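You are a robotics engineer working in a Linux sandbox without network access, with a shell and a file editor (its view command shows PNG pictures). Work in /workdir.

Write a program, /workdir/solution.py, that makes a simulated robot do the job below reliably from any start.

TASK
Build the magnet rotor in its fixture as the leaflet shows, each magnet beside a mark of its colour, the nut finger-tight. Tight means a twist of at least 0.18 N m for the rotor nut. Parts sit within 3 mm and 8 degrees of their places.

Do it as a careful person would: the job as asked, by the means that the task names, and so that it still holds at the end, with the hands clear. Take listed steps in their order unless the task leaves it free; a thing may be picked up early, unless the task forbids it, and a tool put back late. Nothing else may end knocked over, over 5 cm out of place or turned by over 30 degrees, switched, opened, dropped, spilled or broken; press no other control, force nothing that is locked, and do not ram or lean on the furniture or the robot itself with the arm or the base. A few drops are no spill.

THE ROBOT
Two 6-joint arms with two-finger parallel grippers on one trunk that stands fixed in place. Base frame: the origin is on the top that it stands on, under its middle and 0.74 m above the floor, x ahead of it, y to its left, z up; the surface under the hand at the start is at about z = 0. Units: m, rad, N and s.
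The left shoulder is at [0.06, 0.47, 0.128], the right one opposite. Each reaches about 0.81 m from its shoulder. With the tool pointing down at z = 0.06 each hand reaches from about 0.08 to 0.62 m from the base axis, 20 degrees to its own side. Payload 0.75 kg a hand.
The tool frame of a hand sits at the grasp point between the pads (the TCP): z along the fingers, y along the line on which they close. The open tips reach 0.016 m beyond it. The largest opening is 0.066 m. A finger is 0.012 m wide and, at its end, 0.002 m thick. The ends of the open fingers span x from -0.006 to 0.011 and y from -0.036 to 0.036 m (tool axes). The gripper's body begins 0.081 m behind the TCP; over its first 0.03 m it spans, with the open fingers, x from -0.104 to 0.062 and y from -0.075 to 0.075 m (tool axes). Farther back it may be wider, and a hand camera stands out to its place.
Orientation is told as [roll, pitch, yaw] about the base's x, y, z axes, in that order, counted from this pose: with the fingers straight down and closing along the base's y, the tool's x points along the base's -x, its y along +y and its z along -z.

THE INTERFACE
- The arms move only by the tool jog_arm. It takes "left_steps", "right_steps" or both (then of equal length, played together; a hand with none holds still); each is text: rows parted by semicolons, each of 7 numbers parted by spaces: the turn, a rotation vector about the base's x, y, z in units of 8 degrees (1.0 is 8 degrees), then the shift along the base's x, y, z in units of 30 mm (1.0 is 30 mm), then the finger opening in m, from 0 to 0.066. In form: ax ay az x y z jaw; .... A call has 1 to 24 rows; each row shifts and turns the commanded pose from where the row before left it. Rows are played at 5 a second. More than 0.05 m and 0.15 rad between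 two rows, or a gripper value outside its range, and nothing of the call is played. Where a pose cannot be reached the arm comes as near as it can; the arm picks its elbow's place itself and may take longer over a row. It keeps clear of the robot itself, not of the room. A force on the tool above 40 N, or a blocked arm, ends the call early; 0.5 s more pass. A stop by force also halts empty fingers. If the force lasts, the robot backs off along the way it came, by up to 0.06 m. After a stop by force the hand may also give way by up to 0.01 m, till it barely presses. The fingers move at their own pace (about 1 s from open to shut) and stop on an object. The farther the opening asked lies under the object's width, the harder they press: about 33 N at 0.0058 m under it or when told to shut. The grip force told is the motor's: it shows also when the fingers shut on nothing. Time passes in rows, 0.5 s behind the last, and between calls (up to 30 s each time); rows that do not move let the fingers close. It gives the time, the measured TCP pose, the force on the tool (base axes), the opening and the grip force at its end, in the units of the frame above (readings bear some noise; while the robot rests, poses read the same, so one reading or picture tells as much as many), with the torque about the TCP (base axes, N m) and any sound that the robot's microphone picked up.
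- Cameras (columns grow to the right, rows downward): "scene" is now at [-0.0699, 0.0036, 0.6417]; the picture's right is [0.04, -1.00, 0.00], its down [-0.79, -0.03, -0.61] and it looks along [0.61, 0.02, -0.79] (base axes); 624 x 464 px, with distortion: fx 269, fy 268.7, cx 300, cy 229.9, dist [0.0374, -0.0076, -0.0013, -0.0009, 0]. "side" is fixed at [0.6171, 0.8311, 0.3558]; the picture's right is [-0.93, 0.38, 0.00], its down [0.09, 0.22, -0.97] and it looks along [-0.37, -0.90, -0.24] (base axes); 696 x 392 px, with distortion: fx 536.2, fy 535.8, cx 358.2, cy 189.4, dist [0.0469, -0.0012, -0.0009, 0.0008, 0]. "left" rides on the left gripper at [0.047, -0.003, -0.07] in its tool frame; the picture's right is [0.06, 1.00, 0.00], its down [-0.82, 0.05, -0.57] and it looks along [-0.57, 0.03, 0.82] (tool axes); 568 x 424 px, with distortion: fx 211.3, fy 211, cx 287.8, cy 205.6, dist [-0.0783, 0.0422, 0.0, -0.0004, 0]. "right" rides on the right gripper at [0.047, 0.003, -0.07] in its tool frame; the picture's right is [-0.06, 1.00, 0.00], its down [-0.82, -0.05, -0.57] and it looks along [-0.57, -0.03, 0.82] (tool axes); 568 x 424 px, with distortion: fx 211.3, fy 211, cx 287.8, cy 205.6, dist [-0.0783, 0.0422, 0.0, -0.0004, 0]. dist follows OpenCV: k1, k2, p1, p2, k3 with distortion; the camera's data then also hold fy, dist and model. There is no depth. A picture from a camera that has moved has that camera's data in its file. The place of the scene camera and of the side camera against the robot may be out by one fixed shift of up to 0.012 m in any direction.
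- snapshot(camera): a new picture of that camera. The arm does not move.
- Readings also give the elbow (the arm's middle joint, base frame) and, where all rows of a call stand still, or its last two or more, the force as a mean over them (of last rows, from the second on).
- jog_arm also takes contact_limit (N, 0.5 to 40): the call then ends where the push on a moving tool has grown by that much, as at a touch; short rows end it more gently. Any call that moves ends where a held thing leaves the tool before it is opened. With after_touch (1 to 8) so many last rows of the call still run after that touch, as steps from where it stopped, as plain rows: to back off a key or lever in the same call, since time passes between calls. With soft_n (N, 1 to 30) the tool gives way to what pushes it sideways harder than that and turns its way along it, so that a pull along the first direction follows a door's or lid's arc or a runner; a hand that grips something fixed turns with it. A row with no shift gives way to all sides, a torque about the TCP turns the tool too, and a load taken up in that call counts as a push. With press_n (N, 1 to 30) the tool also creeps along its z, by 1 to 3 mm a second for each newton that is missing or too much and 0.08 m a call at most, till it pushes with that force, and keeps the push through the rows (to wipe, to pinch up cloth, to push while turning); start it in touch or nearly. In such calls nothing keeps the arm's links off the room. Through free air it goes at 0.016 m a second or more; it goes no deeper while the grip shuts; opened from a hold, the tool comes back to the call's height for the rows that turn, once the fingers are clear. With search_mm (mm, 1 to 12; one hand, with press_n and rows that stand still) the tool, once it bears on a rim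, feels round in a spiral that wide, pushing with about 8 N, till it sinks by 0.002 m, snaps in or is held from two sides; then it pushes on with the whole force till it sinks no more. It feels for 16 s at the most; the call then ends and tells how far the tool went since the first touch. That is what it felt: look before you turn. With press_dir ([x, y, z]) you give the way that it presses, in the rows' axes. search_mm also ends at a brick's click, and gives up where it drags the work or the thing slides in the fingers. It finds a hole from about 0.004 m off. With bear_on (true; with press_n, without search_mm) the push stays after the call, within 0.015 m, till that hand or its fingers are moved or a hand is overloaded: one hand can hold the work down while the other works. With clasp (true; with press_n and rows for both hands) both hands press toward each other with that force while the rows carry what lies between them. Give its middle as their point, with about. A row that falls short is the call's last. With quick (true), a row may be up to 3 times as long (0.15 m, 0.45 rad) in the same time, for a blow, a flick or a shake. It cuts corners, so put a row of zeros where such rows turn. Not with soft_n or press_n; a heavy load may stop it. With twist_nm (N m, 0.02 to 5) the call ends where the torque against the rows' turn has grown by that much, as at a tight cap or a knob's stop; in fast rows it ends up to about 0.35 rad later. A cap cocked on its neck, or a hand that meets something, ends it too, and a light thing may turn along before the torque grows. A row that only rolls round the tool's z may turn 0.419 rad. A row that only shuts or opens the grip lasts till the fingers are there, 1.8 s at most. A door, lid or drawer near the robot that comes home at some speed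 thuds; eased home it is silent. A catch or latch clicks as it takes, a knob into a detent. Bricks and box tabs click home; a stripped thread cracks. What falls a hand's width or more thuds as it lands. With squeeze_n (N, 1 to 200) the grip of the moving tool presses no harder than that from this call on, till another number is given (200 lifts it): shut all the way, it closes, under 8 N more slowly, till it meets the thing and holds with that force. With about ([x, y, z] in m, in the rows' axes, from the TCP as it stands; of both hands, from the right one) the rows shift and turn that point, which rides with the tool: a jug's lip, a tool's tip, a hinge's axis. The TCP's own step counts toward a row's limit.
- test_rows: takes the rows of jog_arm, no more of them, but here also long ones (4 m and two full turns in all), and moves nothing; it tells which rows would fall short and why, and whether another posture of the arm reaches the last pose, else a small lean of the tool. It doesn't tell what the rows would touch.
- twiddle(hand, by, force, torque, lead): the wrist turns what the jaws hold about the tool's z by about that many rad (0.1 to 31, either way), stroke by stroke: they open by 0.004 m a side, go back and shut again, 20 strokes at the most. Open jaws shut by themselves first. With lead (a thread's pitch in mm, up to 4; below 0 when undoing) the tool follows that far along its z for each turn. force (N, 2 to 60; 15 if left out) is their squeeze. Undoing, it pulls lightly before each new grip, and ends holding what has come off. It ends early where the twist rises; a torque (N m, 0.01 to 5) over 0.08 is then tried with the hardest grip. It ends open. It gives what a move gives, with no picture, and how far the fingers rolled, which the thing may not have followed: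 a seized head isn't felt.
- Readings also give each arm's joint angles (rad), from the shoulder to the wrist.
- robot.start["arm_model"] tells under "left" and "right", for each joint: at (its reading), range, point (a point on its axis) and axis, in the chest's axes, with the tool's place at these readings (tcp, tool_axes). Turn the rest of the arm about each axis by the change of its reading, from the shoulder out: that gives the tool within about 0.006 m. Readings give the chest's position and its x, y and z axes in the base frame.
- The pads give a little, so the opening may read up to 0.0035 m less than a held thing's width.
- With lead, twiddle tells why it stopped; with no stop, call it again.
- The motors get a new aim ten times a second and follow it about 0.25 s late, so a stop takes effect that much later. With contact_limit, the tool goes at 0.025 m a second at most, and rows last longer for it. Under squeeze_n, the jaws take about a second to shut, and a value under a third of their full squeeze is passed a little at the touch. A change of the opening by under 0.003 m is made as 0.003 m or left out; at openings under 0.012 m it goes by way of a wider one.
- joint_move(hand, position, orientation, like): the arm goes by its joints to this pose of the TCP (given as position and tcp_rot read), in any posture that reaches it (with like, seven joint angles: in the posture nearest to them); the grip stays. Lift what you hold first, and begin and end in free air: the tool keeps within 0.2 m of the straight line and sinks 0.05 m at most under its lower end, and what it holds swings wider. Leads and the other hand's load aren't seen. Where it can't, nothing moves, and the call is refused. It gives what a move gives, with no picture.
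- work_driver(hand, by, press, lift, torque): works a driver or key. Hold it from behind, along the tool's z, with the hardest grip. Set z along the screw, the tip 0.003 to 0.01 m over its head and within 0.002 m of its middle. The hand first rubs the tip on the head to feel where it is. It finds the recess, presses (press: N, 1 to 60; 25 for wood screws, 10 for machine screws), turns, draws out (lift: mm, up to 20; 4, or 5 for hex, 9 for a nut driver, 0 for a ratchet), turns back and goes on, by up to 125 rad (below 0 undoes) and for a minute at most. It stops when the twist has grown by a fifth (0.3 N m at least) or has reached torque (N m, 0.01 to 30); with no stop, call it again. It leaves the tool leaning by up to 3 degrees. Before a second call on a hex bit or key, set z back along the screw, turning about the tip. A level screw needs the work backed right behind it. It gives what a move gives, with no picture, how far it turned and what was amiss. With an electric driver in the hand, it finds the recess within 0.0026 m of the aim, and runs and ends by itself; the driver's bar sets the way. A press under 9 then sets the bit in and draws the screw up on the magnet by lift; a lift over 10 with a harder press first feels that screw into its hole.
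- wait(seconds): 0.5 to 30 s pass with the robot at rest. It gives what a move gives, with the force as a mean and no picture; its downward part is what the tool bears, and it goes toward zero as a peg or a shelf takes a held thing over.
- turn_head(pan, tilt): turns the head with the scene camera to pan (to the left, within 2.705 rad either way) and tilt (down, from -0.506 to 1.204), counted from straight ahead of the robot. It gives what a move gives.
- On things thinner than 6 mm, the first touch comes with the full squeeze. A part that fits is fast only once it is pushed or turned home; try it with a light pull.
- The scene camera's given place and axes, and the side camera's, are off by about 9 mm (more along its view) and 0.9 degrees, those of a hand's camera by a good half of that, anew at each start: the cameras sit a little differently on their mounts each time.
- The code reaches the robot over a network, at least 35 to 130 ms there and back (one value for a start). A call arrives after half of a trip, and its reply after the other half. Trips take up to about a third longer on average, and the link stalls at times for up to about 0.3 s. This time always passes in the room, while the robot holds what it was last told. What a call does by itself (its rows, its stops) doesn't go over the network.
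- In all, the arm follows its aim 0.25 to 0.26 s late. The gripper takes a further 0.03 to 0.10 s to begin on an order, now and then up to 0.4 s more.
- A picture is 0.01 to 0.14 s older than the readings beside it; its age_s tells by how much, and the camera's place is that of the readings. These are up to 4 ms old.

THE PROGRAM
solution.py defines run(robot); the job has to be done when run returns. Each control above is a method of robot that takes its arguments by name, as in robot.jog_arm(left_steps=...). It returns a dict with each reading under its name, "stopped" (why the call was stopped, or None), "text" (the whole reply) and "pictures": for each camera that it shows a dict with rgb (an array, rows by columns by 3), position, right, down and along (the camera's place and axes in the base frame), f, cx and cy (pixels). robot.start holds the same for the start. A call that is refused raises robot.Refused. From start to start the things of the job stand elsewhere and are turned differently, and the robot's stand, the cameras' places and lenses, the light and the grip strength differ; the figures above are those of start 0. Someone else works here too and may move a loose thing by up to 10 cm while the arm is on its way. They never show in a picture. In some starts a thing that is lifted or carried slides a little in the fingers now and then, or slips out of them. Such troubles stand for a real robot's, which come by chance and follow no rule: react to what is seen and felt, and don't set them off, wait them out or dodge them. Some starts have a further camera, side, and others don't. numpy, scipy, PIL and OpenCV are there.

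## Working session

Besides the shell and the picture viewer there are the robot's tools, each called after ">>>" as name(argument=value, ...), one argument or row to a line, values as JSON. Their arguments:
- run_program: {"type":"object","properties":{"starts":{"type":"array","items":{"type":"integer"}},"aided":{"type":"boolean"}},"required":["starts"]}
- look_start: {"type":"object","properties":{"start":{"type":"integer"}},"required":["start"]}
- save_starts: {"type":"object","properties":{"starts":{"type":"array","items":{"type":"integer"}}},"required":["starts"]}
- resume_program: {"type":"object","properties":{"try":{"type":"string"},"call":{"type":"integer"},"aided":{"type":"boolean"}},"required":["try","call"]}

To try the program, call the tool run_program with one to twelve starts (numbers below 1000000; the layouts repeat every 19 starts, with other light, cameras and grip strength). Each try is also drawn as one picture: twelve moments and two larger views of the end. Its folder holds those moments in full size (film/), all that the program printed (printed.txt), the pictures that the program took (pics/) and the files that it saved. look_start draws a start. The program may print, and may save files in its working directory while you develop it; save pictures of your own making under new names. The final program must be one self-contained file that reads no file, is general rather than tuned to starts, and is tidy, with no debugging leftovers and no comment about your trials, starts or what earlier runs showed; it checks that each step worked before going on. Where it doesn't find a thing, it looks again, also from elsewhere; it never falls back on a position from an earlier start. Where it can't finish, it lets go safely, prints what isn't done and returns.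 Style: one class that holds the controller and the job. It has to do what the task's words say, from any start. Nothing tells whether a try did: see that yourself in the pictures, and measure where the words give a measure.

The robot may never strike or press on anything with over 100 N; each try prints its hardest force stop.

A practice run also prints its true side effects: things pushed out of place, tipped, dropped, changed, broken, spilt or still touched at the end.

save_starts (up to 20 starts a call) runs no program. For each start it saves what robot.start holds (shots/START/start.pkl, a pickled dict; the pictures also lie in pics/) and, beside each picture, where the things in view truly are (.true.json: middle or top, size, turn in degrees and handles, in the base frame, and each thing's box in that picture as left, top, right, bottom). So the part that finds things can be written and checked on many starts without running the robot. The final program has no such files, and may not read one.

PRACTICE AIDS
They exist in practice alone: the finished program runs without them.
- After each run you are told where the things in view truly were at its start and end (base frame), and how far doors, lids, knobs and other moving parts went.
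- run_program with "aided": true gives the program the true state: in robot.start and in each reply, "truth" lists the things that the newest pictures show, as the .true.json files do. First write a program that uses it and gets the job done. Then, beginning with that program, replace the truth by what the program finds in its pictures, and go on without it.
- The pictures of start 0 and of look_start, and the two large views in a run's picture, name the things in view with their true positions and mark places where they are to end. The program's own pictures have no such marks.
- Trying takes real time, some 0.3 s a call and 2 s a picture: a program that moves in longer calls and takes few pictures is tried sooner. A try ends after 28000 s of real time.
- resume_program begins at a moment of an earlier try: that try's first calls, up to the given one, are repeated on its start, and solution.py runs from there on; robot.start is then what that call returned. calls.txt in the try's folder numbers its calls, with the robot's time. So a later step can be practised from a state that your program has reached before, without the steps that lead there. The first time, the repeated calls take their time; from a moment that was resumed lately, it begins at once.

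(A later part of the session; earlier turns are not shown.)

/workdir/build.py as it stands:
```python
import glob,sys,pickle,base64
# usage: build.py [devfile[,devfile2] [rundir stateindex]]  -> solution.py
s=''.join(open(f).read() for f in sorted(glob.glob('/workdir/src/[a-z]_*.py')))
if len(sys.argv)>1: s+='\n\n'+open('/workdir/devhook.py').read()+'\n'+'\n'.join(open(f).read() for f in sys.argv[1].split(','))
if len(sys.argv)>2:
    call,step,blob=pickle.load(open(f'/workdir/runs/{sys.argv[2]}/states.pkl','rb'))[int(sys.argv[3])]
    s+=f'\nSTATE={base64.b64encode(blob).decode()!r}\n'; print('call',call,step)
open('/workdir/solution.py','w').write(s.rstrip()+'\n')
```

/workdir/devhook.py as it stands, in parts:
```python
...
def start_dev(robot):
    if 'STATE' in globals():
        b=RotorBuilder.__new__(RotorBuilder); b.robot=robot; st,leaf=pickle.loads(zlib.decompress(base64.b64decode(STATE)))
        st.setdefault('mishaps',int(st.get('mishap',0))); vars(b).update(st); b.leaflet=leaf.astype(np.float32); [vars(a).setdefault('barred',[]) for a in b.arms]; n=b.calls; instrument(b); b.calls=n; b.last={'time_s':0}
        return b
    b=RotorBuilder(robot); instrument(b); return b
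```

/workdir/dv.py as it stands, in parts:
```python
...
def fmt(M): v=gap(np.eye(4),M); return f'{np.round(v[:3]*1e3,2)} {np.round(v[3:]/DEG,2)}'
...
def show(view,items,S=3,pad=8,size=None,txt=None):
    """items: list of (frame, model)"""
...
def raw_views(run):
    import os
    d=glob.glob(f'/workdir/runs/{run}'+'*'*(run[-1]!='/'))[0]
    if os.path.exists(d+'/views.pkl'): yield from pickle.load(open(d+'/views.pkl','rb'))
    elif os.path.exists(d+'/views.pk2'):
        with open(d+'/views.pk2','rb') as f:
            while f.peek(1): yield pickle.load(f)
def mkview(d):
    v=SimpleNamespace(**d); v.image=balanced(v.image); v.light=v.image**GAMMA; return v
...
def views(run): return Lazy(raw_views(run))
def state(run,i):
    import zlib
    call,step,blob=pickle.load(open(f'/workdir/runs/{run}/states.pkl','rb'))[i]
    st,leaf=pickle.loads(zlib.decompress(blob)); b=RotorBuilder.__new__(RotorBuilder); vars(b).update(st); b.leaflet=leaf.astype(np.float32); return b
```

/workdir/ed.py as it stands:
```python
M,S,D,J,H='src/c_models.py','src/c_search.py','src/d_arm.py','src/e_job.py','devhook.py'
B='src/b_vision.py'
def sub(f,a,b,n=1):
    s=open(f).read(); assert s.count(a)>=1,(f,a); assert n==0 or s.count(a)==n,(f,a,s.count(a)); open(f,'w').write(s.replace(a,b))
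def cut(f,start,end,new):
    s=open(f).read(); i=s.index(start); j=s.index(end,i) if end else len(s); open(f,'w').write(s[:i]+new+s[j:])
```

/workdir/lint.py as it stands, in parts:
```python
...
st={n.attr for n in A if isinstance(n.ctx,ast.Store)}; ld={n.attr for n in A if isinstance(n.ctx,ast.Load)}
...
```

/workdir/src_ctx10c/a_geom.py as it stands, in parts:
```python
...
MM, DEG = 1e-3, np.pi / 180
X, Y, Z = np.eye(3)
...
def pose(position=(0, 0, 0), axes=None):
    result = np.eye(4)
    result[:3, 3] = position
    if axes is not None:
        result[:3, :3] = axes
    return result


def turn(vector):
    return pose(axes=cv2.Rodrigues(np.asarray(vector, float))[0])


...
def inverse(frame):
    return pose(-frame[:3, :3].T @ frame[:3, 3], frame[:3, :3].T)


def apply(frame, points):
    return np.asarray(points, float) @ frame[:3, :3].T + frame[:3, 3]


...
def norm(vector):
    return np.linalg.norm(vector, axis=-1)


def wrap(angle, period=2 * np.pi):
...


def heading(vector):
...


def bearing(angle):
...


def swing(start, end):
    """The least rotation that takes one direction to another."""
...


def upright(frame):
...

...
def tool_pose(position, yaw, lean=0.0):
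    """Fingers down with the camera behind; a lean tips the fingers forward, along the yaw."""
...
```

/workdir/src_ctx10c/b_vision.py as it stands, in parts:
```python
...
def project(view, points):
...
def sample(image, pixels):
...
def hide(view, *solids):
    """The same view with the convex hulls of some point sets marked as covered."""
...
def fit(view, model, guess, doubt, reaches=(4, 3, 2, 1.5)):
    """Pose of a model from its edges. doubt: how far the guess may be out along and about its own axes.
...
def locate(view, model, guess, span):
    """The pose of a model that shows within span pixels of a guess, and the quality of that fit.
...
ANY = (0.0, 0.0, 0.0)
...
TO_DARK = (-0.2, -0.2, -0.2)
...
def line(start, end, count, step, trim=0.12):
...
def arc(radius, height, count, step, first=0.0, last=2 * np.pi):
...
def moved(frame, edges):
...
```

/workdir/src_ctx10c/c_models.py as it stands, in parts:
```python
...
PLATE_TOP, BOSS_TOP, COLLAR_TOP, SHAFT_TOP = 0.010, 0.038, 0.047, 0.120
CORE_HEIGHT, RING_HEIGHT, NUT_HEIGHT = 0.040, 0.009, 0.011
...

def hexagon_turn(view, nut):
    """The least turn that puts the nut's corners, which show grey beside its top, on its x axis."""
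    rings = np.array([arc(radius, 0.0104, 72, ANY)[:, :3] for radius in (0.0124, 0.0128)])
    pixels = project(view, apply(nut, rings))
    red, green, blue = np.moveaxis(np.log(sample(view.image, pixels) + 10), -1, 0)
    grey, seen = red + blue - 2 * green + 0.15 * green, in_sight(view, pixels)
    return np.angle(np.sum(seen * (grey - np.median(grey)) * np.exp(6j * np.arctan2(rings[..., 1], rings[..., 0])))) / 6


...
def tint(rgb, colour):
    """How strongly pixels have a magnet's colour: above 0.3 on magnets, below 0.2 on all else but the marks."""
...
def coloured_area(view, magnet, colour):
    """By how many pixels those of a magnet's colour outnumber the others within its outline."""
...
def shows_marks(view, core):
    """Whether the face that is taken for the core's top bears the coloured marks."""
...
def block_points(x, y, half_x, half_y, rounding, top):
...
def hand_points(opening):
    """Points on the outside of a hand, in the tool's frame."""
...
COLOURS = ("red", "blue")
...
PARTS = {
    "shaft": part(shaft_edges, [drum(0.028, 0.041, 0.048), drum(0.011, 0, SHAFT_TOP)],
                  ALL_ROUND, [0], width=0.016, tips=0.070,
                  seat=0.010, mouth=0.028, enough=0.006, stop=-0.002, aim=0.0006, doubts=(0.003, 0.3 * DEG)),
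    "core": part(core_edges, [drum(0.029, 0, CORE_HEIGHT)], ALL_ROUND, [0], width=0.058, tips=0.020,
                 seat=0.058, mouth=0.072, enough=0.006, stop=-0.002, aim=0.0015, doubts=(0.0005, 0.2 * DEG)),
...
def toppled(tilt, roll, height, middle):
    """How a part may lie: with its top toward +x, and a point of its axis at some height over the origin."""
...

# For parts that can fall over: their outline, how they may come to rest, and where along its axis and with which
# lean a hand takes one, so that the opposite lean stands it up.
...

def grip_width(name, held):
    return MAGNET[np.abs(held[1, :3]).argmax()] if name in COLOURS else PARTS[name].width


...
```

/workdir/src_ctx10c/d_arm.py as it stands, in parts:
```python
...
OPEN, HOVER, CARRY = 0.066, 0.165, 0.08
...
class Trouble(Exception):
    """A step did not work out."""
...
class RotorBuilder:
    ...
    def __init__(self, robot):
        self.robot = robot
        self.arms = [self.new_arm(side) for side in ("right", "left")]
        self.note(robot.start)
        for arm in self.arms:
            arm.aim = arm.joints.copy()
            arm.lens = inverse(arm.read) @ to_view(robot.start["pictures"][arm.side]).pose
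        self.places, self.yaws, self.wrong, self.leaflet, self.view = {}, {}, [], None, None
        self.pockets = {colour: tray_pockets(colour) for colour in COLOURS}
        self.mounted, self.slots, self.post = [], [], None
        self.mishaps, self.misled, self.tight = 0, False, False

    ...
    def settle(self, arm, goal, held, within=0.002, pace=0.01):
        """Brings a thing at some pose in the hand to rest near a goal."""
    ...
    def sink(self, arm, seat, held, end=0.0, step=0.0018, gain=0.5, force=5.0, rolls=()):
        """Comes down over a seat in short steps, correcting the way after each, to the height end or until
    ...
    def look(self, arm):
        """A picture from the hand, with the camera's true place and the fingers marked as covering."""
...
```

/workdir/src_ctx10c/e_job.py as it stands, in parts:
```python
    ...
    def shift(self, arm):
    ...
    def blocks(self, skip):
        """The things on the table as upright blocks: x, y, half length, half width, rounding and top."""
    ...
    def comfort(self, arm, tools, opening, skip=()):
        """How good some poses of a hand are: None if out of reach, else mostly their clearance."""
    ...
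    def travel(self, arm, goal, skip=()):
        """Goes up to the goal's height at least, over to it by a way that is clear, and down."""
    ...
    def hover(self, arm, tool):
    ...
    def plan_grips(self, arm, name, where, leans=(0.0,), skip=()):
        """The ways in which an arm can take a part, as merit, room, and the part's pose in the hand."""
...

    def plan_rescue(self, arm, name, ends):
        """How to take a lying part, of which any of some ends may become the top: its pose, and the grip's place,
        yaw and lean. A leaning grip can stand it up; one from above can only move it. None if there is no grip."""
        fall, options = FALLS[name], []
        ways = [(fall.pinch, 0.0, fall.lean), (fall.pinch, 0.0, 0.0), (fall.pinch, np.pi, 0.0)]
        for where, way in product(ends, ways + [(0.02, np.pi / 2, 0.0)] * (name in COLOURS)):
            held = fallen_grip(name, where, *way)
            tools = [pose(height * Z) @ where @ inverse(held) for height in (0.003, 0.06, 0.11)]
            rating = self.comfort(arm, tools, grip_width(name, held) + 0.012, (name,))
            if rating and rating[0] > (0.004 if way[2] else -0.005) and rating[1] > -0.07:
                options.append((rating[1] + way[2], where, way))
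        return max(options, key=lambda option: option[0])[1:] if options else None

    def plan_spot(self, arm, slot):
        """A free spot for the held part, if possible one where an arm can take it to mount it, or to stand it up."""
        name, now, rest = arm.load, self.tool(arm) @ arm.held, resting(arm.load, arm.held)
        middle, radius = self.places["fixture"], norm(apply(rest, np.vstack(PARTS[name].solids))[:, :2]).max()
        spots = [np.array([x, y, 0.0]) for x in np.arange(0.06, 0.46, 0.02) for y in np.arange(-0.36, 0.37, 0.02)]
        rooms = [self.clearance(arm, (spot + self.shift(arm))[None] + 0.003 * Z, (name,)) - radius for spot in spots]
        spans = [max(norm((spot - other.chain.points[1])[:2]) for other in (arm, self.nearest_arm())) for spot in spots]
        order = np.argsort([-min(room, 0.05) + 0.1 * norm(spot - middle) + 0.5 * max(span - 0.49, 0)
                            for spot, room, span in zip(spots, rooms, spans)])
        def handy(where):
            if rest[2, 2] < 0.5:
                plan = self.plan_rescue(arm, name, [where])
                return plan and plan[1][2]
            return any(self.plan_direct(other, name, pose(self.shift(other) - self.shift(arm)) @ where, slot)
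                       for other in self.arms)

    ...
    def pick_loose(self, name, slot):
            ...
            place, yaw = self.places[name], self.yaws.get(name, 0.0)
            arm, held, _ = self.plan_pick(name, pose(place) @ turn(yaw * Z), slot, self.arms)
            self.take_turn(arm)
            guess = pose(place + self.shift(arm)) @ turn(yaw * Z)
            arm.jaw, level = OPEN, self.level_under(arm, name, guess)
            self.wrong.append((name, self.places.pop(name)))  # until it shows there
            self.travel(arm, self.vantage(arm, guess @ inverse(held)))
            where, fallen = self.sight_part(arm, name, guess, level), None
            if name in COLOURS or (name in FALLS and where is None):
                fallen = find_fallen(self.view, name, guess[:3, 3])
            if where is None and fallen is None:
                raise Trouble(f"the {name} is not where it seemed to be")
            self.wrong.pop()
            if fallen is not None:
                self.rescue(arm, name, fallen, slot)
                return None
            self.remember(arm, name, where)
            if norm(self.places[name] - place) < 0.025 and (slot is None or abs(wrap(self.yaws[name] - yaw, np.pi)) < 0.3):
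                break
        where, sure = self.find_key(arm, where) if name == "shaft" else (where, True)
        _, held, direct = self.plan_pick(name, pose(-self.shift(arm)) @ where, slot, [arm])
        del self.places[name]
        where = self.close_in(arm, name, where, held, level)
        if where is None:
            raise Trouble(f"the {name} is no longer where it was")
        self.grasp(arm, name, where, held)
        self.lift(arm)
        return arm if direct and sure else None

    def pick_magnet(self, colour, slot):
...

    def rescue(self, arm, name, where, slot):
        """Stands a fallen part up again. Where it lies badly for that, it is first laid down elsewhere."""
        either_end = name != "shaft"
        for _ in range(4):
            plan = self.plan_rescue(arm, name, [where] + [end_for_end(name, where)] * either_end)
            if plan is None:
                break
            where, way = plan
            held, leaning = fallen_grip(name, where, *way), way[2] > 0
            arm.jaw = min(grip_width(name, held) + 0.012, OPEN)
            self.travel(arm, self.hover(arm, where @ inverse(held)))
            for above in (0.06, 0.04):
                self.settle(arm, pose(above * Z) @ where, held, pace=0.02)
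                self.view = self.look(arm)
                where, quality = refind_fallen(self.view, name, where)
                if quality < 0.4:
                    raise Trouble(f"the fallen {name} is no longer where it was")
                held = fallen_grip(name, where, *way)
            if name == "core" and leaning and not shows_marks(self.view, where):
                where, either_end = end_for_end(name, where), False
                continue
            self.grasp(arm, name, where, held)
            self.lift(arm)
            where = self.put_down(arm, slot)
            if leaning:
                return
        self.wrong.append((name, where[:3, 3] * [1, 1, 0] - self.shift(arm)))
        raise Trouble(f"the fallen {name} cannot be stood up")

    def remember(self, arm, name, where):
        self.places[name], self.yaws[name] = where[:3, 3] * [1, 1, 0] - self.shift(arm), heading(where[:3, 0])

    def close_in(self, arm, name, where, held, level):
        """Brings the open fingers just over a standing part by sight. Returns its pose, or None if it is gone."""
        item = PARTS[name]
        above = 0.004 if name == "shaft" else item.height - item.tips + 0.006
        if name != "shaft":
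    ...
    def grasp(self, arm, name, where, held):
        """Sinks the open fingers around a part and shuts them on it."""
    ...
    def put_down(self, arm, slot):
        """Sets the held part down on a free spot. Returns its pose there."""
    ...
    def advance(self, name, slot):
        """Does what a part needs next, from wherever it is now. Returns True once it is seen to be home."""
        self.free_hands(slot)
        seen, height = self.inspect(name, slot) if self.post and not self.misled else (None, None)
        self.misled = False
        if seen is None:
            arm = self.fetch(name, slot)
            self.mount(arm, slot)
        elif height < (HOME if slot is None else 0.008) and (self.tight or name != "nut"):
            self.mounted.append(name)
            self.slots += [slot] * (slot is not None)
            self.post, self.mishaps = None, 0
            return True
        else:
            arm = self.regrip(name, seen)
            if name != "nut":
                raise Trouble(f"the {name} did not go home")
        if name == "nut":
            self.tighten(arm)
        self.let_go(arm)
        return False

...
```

View /workdir/v/a.png

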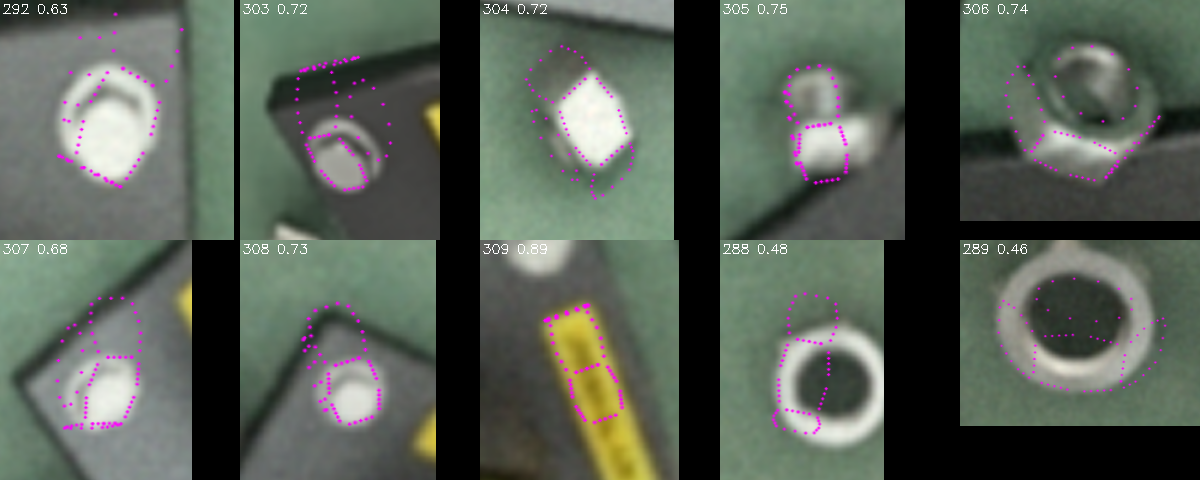

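```bash
cd /workdir && cat > /tmp/e.py <<'EOF'
from ed import *
sub(M,'''def hexagon_turn(view, nut):''','''def fallen_nut_edges(eye):
    """The flats that face the eye. Where the nut stands on one, the opposite one, at -x, shows bright."""
    corners = MM * np.array([(-12, y, z) for y, z in ((-6.9, 1.6), (0, 0.4), (6.9, 1.6), (6.9, 9.4), (0, 10.6), (-6.9, 9.4))])
    edges = [moved(turn(k * np.pi / 3 * Z), line(corners[i], corners[i - 1], 3 if k else 5, ANY if k else TO_DARK, 0.2))
             for k, i in product(range(6), range(6)) if eye @ bearing(k * np.pi / 3) < -0.012]
    return np.vstack(edges + [arc(0.008, NUT_HEIGHT * (eye[2] > 0), 12, ANY)] * (not 0 < eye[2] < NUT_HEIGHT))


def hexagon_turn(view, nut):''')
cut(M,'# For parts that can fall over','def grip_width','''def fall(edges, rests, pinch, lean, others=(), rolls=(0,)):
    """A part that can fall over: its outline, the ways it comes to rest, and the grips on it then.

    A grip is a place on its axis, the hand's yaw and lean, and a roll about the axis. The first leans toward the
    foot, so that the opposite lean stands the part up. The others only serve to move it."""
    grips = [(pinch, 0, lean), (pinch, 0, 0), (pinch, 180, 0), *others]
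    return SimpleNamespace(edges=edges, rests=rests, lean=lean * DEG,
                           grips=[(along, *np.radians([*angles, roll])) for (along, *angles), roll in product(grips, rolls)])


FALLS = {
    "shaft": fall(fallen_shaft_edges, [toppled(107, 0, 0.028, 0.044)], 0.078, 45, [(0.022, 180, 30)], (0, 25, -25)),
    "core": fall(partial(drum_edges, radius=0.029, low=0.0, high=CORE_HEIGHT), [toppled(90, 0, 0.029, 0.02)], 0.021, 50),
    "nut": fall(fallen_nut_edges, [toppled(90, 0, 0.012, 0.0055)], 0.007, 45),
    **{colour: fall(PARTS[colour].edges, [np.eye(4), toppled(90, 90, 0.0025, 0.02), toppled(90, 0, 0.009, 0.02)],
                    0.033, 45, [(0.02, 90, 0)]) for colour in COLOURS},
}


def find_fallen(view, name, place):
    """The pose of a part that lies near a place, or None where it stands or does not show."""
    angles = np.radians(range(0, 360, 10) if name == "shaft" else range(0, 180, 15))
    fits = [locate(view, FALLS[name].edges, pose(place) @ turn(angle * Z) @ rest, 45)
            for rest, angle in product(FALLS[name].rests, angles)]
    if name == "nut":
        fits.append(locate(view, nut_edges, pose(place), 45))
    if name in COLOURS:
        fits = [(seen, coloured_area(view, seen, name)) for seen, quality in fits if quality > 0.6]
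    seen, quality = max(fits, key=lambda result: result[1], default=(None, 0.0))
    return seen if quality > (0.48 if name == "shaft" else 0.6) and seen[2, 2] < 0.7 else None


def refind_fallen(view, name, guess):
    """A lying part's pose and its quality. A small part shows its slope and its distance poorly, and is taken to
    lie level, on the table or on a plate."""
    seen, quality = locate(view, FALLS[name].edges, guess, 25)
    if name not in ("shaft", "core"):
        middle, up = pose(apply(seen, PARTS[name].height / 2 * Z)), max(*seen[:3, :2].T, *-seen[:3, :2].T, key=Z.dot)
        level = middle @ swing(up, Z) @ inverse(middle) @ seen
        seen = fit(view, FALLS[name].edges, level, [0.005] * 3 + [0.006] * 3, (3, 2, 1.5))[0]
        ray, floor = (middle - view.pose)[:3, 3], lowest(name, seen)
        seen = pose(ray * (np.clip(floor, -0.004, PLATE_TOP) - floor) / ray[2]) @ seen
    return seen, quality


def lowest(name, where):
    return apply(where, np.vstack(PARTS[name].solids))[:, 2].min()


def end_for_end(name, where):
    return where @ pose(PARTS[name].height * Z) @ turn(np.pi * X)


def fallen_grip(name, where, along, yaw, lean, roll):
    """The pose in the hand of a lying part that is pinched somewhere along its axis, the fingers just off the table."""
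    tool = tool_pose(apply(where, along * Z), heading(-where[:3, 2]) + yaw, lean) @ pose([-0.004, 0, -0.01])
    lift = max(lowest(name, where) + 0.0005 - apply(tool, hand_points(0.0))[:, 2].min(), 0.0)
    return inverse(pose(lift * Z) @ tool) @ where @ turn(roll * Z)


def can_stand(held):
    """Whether the hand comes from the top of the part that it holds, so that it can set that down upright."""
    return held[2, 2] < -0.3


def resting(name, held):
    """How a held part is set down: upright if it can be, else lying, with the hand leaning as that needs."""
    if can_stand(held):
        return np.eye(4)
    ways = {lean: tool_pose((0, 0, 0), 0.0, lean) @ held for lean in np.radians(range(-60, 61))}
    lying = ways[min(ways, key=lambda lean: abs(ways[lean][2, 2] - FALLS[name].rests[-1][2, 2]) + 0.1 * abs(lean))]
    return pose(-np.r_[apply(lying, PARTS[name].height / 2 * Z)[:2], lowest(name, lying)]) @ lying


''')
cut(J,'    def plan_rescue(self','    def plan_spot(self','''    def plan_rescue(self, arm, name, ends):
        """How to take a lying part, of which any of some ends may become the top: whether that grip can stand it up,
        the part's pose, and the grip. None if there is no grip."""
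        options = []
        for where, grip in product(ends, FALLS[name].grips):
            held = fallen_grip(name, where, *grip)
            tools = [pose(height * Z) @ where @ inverse(held) for height in (0.003, 0.06, 0.11)]
            rating = self.comfort(arm, tools, grip_width(name, held) + 0.012, (name,))
            if rating and rating[0] > (0.004 if can_stand(held) else -0.005) and rating[1] > -0.07:
                options.append((rating[1] + can_stand(held) - 0.02 * norm(grip[2:]), can_stand(held), where, grip))
        return max(options, key=lambda option: option[0])[1:] if options else None

''')
sub(J,'''                return plan and plan[1][2]''','''                return plan and plan[0]''')
sub(J,'''            if name in COLOURS or (name in FALLS and where is None):
                fallen = find_fallen(self.view, name, guess[:3, 3])
''','''            if name in COLOURS or (name in FALLS and where is None) or (name == "nut" and self.mishaps):
                plates = [block_points(*block) + self.shift(arm) for block in self.blocks([name])] * (name == "nut")
                fallen = find_fallen(hide(self.view, *plates), name, guess[:3, 3])
''')
sub(J,'''        del self.places[name]
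        where = self.close_in(arm, name, where, held, level)
        if where is None:
            raise Trouble(f"the {name} is no longer where it was")
        self.grasp(arm, name, where, held)
        self.lift(arm)
        return arm if direct and sure else None
''','''        inverted = name == "core" and self.mishaps and not shows_marks(self.view, where)
        tipping = self.plan_grips(arm, name, where, [FALLS[name].lean]) if inverted else []
        held = tipping[0][2] if tipping else held
        del self.places[name]
        where = self.close_in(arm, name, where, held, level)
        if where is None:
            raise Trouble(f"the {name} is no longer where it was")
        self.grasp(arm, name, where, held)
        self.lift(arm)
        if tipping:  # it is laid on its side, and stood up from there
            arm.held = end_for_end(name, arm.held)
        return arm if direct and sure and not inverted else None
''')
cut(J,'    def rescue(self','    def remember(self','''    def rescue(self, arm, name, where, slot):
        """Stands a fallen part up again. Where it lies badly for that, it is first laid down elsewhere."""
        either_end = name != "shaft"
        for _ in range(4):
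            plan = self.plan_rescue(arm, name, [where] + [end_for_end(name, where)] * either_end)
            if plan is None:
                break
            raising, where, grip = plan
            held = fallen_grip(name, where, *grip)
            arm.jaw = min(grip_width(name, held) + 0.012, OPEN)
            self.travel(arm, self.hover(arm, where @ inverse(held)))
            for above in (0.06, 0.04):
                self.settle(arm, pose(above * Z) @ where, held, pace=0.02)
                self.view = self.look(arm)
                where, quality = refind_fallen(self.view, name, where)
                if quality < 0.4:
                    raise Trouble(f"the fallen {name} is no longer where it was")
                held = fallen_grip(name, where, *grip)
            if name == "core" and raising and not shows_marks(self.view, where):
                where, either_end = end_for_end(name, where), False
                continue
            if name in COLOURS:  # the fingers may meet the table sooner than the picture says
                self.sink(arm, where, held, 0.012, 0.004)
                where = pose(self.sink(arm, where, held)[2] * Z) @ where
            self.grasp(arm, name, where, held)
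            self.lift(arm)
            if name in COLOURS and raising:  # one that has toppled again is set down at another slant
                arm.held = arm.held @ turn(3 * DEG * wrap(self.raisings, 3) * X)
                self.raisings += 1
            where = self.put_down(arm, slot)
            if raising:
                return
        self.wrong.append((name, where[:3, 3] * [1, 1, 0] - self.shift(arm)))
        raise Trouble(f"the fallen {name} cannot be stood up")

''')
sub(J,'''            self.post, self.mishaps = None, 0
''','''            self.post, self.mishaps, self.raisings = None, 0, 0
''')
sub(D,'''self.mishaps, self.misled, self.tight = 0, False, False''','''self.mishaps, self.raisings, self.misled, self.tight = 0, 0, False, False''')
sub(H,'''st.setdefault('mishaps',int(st.get('mishap',0)));''','''st.setdefault('mishaps',int(st.get('mishap',0))); st.setdefault('raisings',0);''')
EOF
python /tmp/e.py; python build.py; python lint.py | tail -12; cat > t63.py <<'EOF'
from dv import *
import sys
run,si,vi=sys.argv[1],int(sys.argv[2]),int(sys.argv[3])
b=state(run,si); V=views(run); tag,view,fr=V[vi]; where=fr[0]; name=tag.split()[1]
for arm in b.arms:
  for way in FALLS[name].grips:
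    held=fallen_grip(name,where,*way); tools=[pose(h*Z)@where@inverse(held) for h in (0.003,.06,.11)]
    r=b.comfort(arm,tools,grip_width(name,held)+.012,(name,))
    if r: print(arm.side,np.round(way,2),np.round(r,3),can_stand(held),'low',round(apply(tools[0],hand_points(grip_width(name,held)+.012))[:,2].min()*1e3,1),'rest',fmt(resting(name,held)),np.round((resting(name,held)@inverse(held))[:3,2],2))
  p=b.plan_rescue(arm,name,[where]); print(arm.side,p and (p[0],p[2]))
EOF
python t63.py 054_start120 3 23;  python t63.py 054_start121 2 16
```

```text
unused local corners in fallen_nut_edges
unused local end in magnet_height
unused local corners in finger_solids
unused local ys in slab
unused local pivot in nudge
unused local sight in calibrate_camera
unused local view in survey
unused local aside in travel
unused local middle in plan_spot
unused local radius in plan_spot
unused globals ['magnet_edges', 'run']
unknown attrs set() unused {'build', '__init__'}
right [ 0.08  0.    0.79 -0.44] [-0.018 -0.094] True low 5.2 rest [0. 0. 0.] [0. 0. 0.] [ 0.8   0.38 -0.47]
right None
left [0.02 3.14 0.52 0.  ] [0.052 0.019] False low 27.3 rest [-57.43   0.    45.07] [ -0.25 106.82  -0.18] [ 0.5  -0.   -0.87]
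left [0.02 3.14 0.52 0.44] [0.018 0.017] False low 21.5 rest [-57.43   0.    45.13] [ 23.01 104.94  17.08] [ 0.5  -0.   -0.87]
left [ 0.02  3.14  0.52 -0.44] [0.037 0.02 ] False low 21.5 rest [-57.43   0.    45.14] [-23.5  104.86 -17.45] [ 0.5  -0.   -0.87]
left (np.False_, (0.022, np.float64(3.141592653589793), np.float64(0.5235987755982988), np.float64(0.0)))
right None
left [0.08 0.   0.79 0.  ] [-0.024 -0.116] True low 8.5 rest [0. 0. 0.] [0. 0. 0.] [ 0.88 -0.02 -0.47]
left [ 0.08  0.    0.79 -0.44] [-0.009 -0.056] True low 2.7 rest [0. 0. 0.] [0. 0. 0.] [ 0.81  0.35 -0.47]
left [0.08 0.   0.   0.  ] [-0.03 -0.14] False low 10.3 rest [57.37 -0.   45.51] [ 143.95   -2.01 -106.46] [ 0.  0. -1.]
left [0.08 0.   0.   0.44] [-0.067 -0.287] False low 4.2 rest [57.37 -0.   45.58] [129.75 -30.68 -95.96] [ 0.  0. -1.]
left [ 0.08  0.    0.   -0.44] [ 0.004 -0.005] False low 4.2 rest [57.37 -0.   45.49] [-131.77  -27.29   97.45] [ 0.  0. -1.]
left [0.08 3.14 0.   0.  ] [-0.026 -0.125] False low 10.3 rest [-57.37  -0.    45.51] [  1.5  107.02   1.11] [-0. -0. -1.]
left [0.08 3.14 0.   0.44] [-0.068 -0.29 ] False low 4.2 rest [-57.37  -0.    45.58] [ 24.79 104.85  18.33] [-0. -0. -1.]
left [ 0.08  3.14  0.   -0.44] [ 0.004 -0.005] False low 4.2 rest [-57.37  -0.    45.49] [-21.81 105.34 -16.13] [-0. -0. -1.]
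left [0.02 3.14 0.52 0.  ] [-0.019 -0.095] False low 25.0 rest [-57.37  -0.    45.51] [  1.5  107.02   1.11] [ 0.5   0.   -0.87]
left [0.02 3.14 0.52 0.44] [-0.039 -0.175] False low 19.2 rest [-57.37  -0.    45.58] [ 24.79 104.85  18.33] [ 0.5   0.   -0.87]
left [ 0.02  3.14  0.52 -0.44] [ 0.003 -0.009] False low 19.2 rest [-57.37  -0.    45.49] [-21.81 105.34 -16.13] [ 0.5   0.   -0.87]
left (np.False_, (0.078, np.float64(3.141592653589793), np.float64(0.0), np.float64(-0.4363323129985824)))
```

```bash
cd /workdir && cat > t66.py <<'EOF'
from dv import *
import sys,os
b=state('054_start122',37); b.places.pop('nut',None); V=views('054_start122')
for i in (292,303,304,305,306,307,308,309):
    t,v,fr=V[i]; arm=b.arms[i==303]
    pl=[block_points(*k)+b.shift(arm) for k in b.blocks(['nut'])]
    s=find_fallen(hide(v,*pl),'nut',np.array([.35,-.03,0])); print(i,None if s is None else (np.round(apply(s,.0055*Z)*1e3),np.round(s[:3,2],2)))
bad=0;n=0;M=[]
for d in sorted(glob.glob('runs/05[3]_*')+glob.glob('runs/04[456]_*')):
    first=True
    for t,dd,fr in raw_views(d[5:]+'/'):
        if t=='nut_edges' and first:
            first=False; v=mkview(dd); n+=1; place=fr[0][:3,3]*[1,1,0]+[.006,-.005,0]
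            a=max(locate(v,fallen_nut_edges,pose(place)@turn(a*Z)@FALLS['nut'].rests[0],45)[1] for a in np.radians(range(0,180,15))); f=locate(v,nut_edges,pose(place),45)[1]
            if a>.55 or a>f-.1: print(d,round(a,2),round(f,2))
        if t=='core_edges':
            v=mkview(dd); rgb=sample(v.image,project(v,apply(fr[0],arc(0.0147,CORE_HEIGHT,60,ANY)[None,:,:3])))
            M.append((np.mean(np.maximum(tint(rgb,'red'),tint(rgb,'blue'))>.15),d))
print(n,len(M),sorted(M)[:8],np.median([m[0] for m in M]))
for t,dd,fr in raw_views('054_start125'):
    if t=='core_edges':
        v=mkview(dd); rgb=sample(v.image,project(v,apply(fr[0],arc(0.0147,CORE_HEIGHT,60,ANY)[None,:,:3]))); print(np.mean(np.maximum(tint(rgb,'red'),tint(rgb,'blue'))>.15).round(2),end=' ')
EOF
python t66.py
```

```text
292 None
303 (array([337., -30.,  17.]), array([ 0.7 ,  0.72, -0.02]))
304 (array([345., -24.,  14.]), array([0.66, 0.75, 0.01]))
305 (array([348., -21.,   5.]), array([-0.86,  0.5 ,  0.03]))
306 (array([350., -26.,  10.]), array([-0.26,  0.97, -0.  ]))
307 (array([349., -22.,  -1.]), array([ 0.28,  0.96, -0.03]))
308 (array([348., -22.,   1.]), array([0.48, 0.88, 0.  ]))
309 (array([345., -27.,  13.]), array([0.69, 0.72, 0.01]))
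runs/044_start58 0.65 0.62
runs/044_start71 0.55 0.7
runs/044_start72 0.6 0.7
runs/044_start73 0.67 0.66
runs/044_start75 0.59 0.65
runs/044_start76 0.56 0.69
runs/045_start68 0.56 0.66
runs/045_start77 0.62 0.61
runs/045_start79 0.5 0.59
runs/045_start85 0.59 0.81
runs/045_start86 0.56 0.64
runs/046_start89 0.55 0.72
runs/046_start92 0.59 0.62
runs/046_start94 0.58 0.66
runs/046_start95 0.62 0.61
runs/046_start97 0.51 0.6
runs/053_start108 0.71 0.65
runs/053_start110 0.62 0.85
runs/053_start111 0.59 0.62
runs/053_start112 0.56 0.59
runs/053_start114 0.55 0.6
runs/053_start115 0.69 0.69
44 193 [(np.float64(0.0), 'runs/046_start98'), (np.float64(0.0), 'runs/046_start98'), (np.float64(0.0), 'runs/046_start98'), (np.float64(0.0), 'runs/046_start98'), (np.float64(0.0), 'runs/046_start98'), (np.float64(0.0), 'runs/046_start98'), (np.float64(0.03333333333333333), 'runs/046_start98'), (np.float64(0.5666666666666667), 'runs/046_start94')] 0.6166666666666667
0.6 0.63 0.63 0.0 0.0 0.0 0.0 0.0 0.0 0.0 0.0 
```

```bash
cd /workdir && ls && wc -l src/*.py && diff -r src src_ctx10c | head -400
```

```text
b1.pkl
b1.py
b10.pkl
b10.py
b2.py
b3.py
b4.py
b5.pkl
b5.py
b6.pkl
b6.py
b7.py
b8.pkl
b8.py
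b9.py
build.py
crop.py
d1.py
d10.py
d11.py
d12.py
d13.py
d14.py
d15.py
d16.py
d2.py
d3.py
d4.py
d5.py
d6.py
d7.py
d8.py
d9.py
devbase.py
devhook.py
dv.py
dx.py
e1.py
e2.py
e3.py
e4.py
ed.py
first.pkl
geo.py
held.pkl
heldmag.pkl
lint.py
log.txt
mont.py
pics
resume.py
runs
shots
sm.sh
solution.py
sr.sh
src
src_ctx10
src_ctx10b
src_ctx10c
src_ctx6
src_ctx7
src_ctx8
src_ctx9
src_old
start0
t1.py
t10.py
t11.py
t12.py
t13.py
t14.py
t15.py
t16.py
t17.py
t18.py
t19.py
t2.py
t20.py
t21.py
t22.py
t23.py
t24.py
t25.py
t26.py
t27.py
t28.py
t29.py
t3.py
t30.py
t31.py
t32.py
t33.py
t34.py
t35.py
t36.py
t37.py
t38.py
t39.py
t4.py
t40.py
t41.py
t42.py
t43.py
t44.py
t45.py
t46.py
t47.py
t5.py
t50.py
t51.py
t52.py
t53.py
t54.py
t55.py
t56.py
t57.py
t58.py
t59.py
t6.py
t60.py
t61.py
t62.py
t63.py
t64.py
t65.py
t66.py
t7.py
t8.py
t9.py
v
    81 src/a_geom.py
   218 src/b_vision.py
   492 src/c_models.py
   101 src/c_search.py
   268 src/d_arm.py
   792 src/e_job.py
  1952 total
diff -r src/c_models.py src_ctx10c/c_models.py
118,125d117
< def fallen_nut_edges(eye):
<     """The flats that face the eye. Where the nut stands on one, the opposite one, at -x, shows bright."""
<     corners = MM * np.array([(-12, y, z) for y, z in ((-6.9, 1.6), (0, 0.4), (6.9, 1.6), (6.9, 9.4), (0, 10.6), (-6.9, 9.4))])
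<     edges = [moved(turn(k * np.pi / 3 * Z), line(corners[i], corners[i - 1], 3 if k else 5, ANY if k else TO_DARK, 0.2))
<              for k, i in product(range(6), range(6)) if eye @ bearing(k * np.pi / 3) < -0.012]
<     return np.vstack(edges + [arc(0.008, NUT_HEIGHT * (eye[2] > 0), 12, ANY)] * (not 0 < eye[2] < NUT_HEIGHT))
< 
< 
394,403c386,387
< def fall(edges, rests, pinch, lean, others=(), rolls=(0,)):
<     """A part that can fall over: its outline, the ways it comes to rest, and the grips on it then.
< 
<     A grip is a place on its axis, the hand's yaw and lean, and a roll about the axis. The first leans toward the
<     foot, so that the opposite lean stands the part up. The others only serve to move it."""
<     grips = [(pinch, 0, lean), (pinch, 0, 0), (pinch, 180, 0), *others]
<     return SimpleNamespace(edges=edges, rests=rests, lean=lean * DEG,
<                            grips=[(along, *np.radians([*angles, roll])) for (along, *angles), roll in product(grips, rolls)])
< 
< 
---
> # For parts that can fall over: their outline, how they may come to rest, and where along its axis and with which
> # lean a hand takes one, so that the opposite lean stands it up.
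405,409c389,394
<     "shaft": fall(fallen_shaft_edges, [toppled(107, 0, 0.028, 0.044)], 0.078, 45, [(0.022, 180, 30)], (0, 25, -25)),
<     "core": fall(partial(drum_edges, radius=0.029, low=0.0, high=CORE_HEIGHT), [toppled(90, 0, 0.029, 0.02)], 0.021, 50),
<     "nut": fall(fallen_nut_edges, [toppled(90, 0, 0.012, 0.0055)], 0.007, 45),
<     **{colour: fall(PARTS[colour].edges, [np.eye(4), toppled(90, 90, 0.0025, 0.02), toppled(90, 0, 0.009, 0.02)],
<                     0.033, 45, [(0.02, 90, 0)]) for colour in COLOURS},
---
>     "shaft": SimpleNamespace(edges=fallen_shaft_edges, rests=[toppled(107, 0, 0.028, 0.044)], pinch=0.078, lean=45 * DEG),
>     "core": SimpleNamespace(edges=partial(drum_edges, radius=0.029, low=0.0, high=CORE_HEIGHT),
>                             rests=[toppled(90, 0, 0.029, 0.02)], pinch=0.021, lean=50 * DEG),
>     **{colour: SimpleNamespace(edges=PARTS[colour].edges, pinch=0.033, lean=45 * DEG,
>                                rests=[np.eye(4), toppled(90, 90, 0.0025, 0.02), toppled(90, 0, 0.009, 0.02)])
>        for colour in COLOURS},
415,419c400,401
<     angles = np.radians(range(0, 360, 10) if name == "shaft" else range(0, 180, 15))
<     fits = [locate(view, FALLS[name].edges, pose(place) @ turn(angle * Z) @ rest, 45)
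<             for rest, angle in product(FALLS[name].rests, angles)]
<     if name == "nut":
<         fits.append(locate(view, nut_edges, pose(place), 45))
---
>     fall, angles = FALLS[name], np.radians(range(0, 360, 10) if name == "shaft" else range(0, 180, 15))
>     fits = [locate(view, fall.edges, pose(place) @ turn(angle * Z) @ rest, 45) for rest, angle in product(fall.rests, angles)]
427,428c409
<     """A lying part's pose and its quality. A small part shows its slope and its distance poorly, and is taken to
<     lie level, on the table or on a plate."""
---
>     """A lying part's pose and its quality. A magnet is too small to show its slope, and is taken to lie level."""
430,431c411,412
<     if name not in ("shaft", "core"):
<         middle, up = pose(apply(seen, PARTS[name].height / 2 * Z)), max(*seen[:3, :2].T, *-seen[:3, :2].T, key=Z.dot)
---
>     if name in COLOURS:
>         middle, up = pose(apply(seen, MAGNET * Z / 2)), max(*seen[:3, :2].T, *-seen[:3, :2].T, key=Z.dot)
434,435d414
<         ray, floor = (middle - view.pose)[:3, 3], lowest(name, seen)
<         seen = pose(ray * (np.clip(floor, -0.004, PLATE_TOP) - floor) / ray[2]) @ seen
439,442d417
< def lowest(name, where):
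<     return apply(where, np.vstack(PARTS[name].solids))[:, 2].min()
< 
< 
447c422
< def fallen_grip(name, where, along, yaw, lean, roll):
---
> def fallen_grip(name, where, along, yaw, lean):
450,456c425,426
<     lift = max(lowest(name, where) + 0.0005 - apply(tool, hand_points(0.0))[:, 2].min(), 0.0)
<     return inverse(pose(lift * Z) @ tool) @ where @ turn(roll * Z)
< 
< 
< def can_stand(held):
<     """Whether the hand comes from the top of the part that it holds, so that it can set that down upright."""
<     return held[2, 2] < -0.3
---
>     floor = apply(where, np.vstack(PARTS[name].solids))[:, 2].min()
>     return inverse(pose(max(floor + 0.0005 - apply(tool, hand_points(0.0))[:, 2].min(), 0.0) * Z) @ tool) @ where
460,461c430,431
<     """How a held part is set down: upright if it can be, else lying, with the hand leaning as that needs."""
<     if can_stand(held):
---
>     """How a held part is set down: upright, unless it was taken lying and from above."""
>     if held[2, 2] < -0.3:
463,465c433,435
<     ways = {lean: tool_pose((0, 0, 0), 0.0, lean) @ held for lean in np.radians(range(-60, 61))}
<     lying = ways[min(ways, key=lambda lean: abs(ways[lean][2, 2] - FALLS[name].rests[-1][2, 2]) + 0.1 * abs(lean))]
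<     return pose(-np.r_[apply(lying, PARTS[name].height / 2 * Z)[:2], lowest(name, lying)]) @ lying
---
>     lying = pose(axes=DOWN) @ held
>     points = apply(lying, np.vstack(PARTS[name].solids))
>     return pose(-np.r_[points[:, :2].mean(0), points[:, 2].min()]) @ lying
diff -r src/d_arm.py src_ctx10c/d_arm.py
73c73
<         self.mishaps, self.raisings, self.misled, self.tight = 0, 0, False, False
---
>         self.mishaps, self.misled, self.tight = 0, False, False
diff -r src/e_job.py src_ctx10c/e_job.py
277,281c277,282
<         """How to take a lying part, of which any of some ends may become the top: whether that grip can stand it up,
<         the part's pose, and the grip. None if there is no grip."""
<         options = []
<         for where, grip in product(ends, FALLS[name].grips):
<             held = fallen_grip(name, where, *grip)
---
>         """How to take a lying part, of which any of some ends may become the top: its pose, and the grip's place,
>         yaw and lean. A leaning grip can stand it up; one from above can only move it. None if there is no grip."""
>         fall, options = FALLS[name], []
>         ways = [(fall.pinch, 0.0, fall.lean), (fall.pinch, 0.0, 0.0), (fall.pinch, np.pi, 0.0)]
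>         for where, way in product(ends, ways + [(0.02, np.pi / 2, 0.0)] * (name in COLOURS)):
>             held = fallen_grip(name, where, *way)
284,285c285,286
<             if rating and rating[0] > (0.004 if can_stand(held) else -0.005) and rating[1] > -0.07:
<                 options.append((rating[1] + can_stand(held) - 0.02 * norm(grip[2:]), can_stand(held), where, grip))
---
>             if rating and rating[0] > (0.004 if way[2] else -0.005) and rating[1] > -0.07:
>                 options.append((rating[1] + way[2], where, way))
301c302
<                 return plan and plan[0]
---
>                 return plan and plan[1][2]
393,395c394,395
<             if name in COLOURS or (name in FALLS and where is None) or (name == "nut" and self.mishaps):
<                 plates = [block_points(*block) + self.shift(arm) for block in self.blocks([name])] * (name == "nut")
<                 fallen = find_fallen(hide(self.view, *plates), name, guess[:3, 3])
---
>             if name in COLOURS or (name in FALLS and where is None):
>                 fallen = find_fallen(self.view, name, guess[:3, 3])
407,409d406
<         inverted = name == "core" and self.mishaps and not shows_marks(self.view, where)
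<         tipping = self.plan_grips(arm, name, where, [FALLS[name].lean]) if inverted else []
<         held = tipping[0][2] if tipping else held
416,418c413
<         if tipping:  # it is laid on its side, and stood up from there
<             arm.held = end_for_end(name, arm.held)
<         return arm if direct and sure and not inverted else None
---
>         return arm if direct and sure else None
449,450c444,445
<             raising, where, grip = plan
<             held = fallen_grip(name, where, *grip)
---
>             where, way = plan
>             held, leaning = fallen_grip(name, where, *way), way[2] > 0
459,460c454,455
<                 held = fallen_grip(name, where, *grip)
<             if name == "core" and raising and not shows_marks(self.view, where):
---
>                 held = fallen_grip(name, where, *way)
>             if name == "core" and leaning and not shows_marks(self.view, where):
463,465d457
<             if name in COLOURS:  # the fingers may meet the table sooner than the picture says
<                 self.sink(arm, where, held, 0.012, 0.004)
<                 where = pose(self.sink(arm, where, held)[2] * Z) @ where
468,470d459
<             if name in COLOURS and raising:  # one that has toppled again is set down at another slant
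<                 arm.held = arm.held @ turn(3 * DEG * wrap(self.raisings, 3) * X)
<                 self.raisings += 1
472c461
<             if raising:
---
>             if leaning:
745c734
<             self.post, self.mishaps, self.raisings = None, 0, 0
---
>             self.post, self.mishaps = None, 0
```

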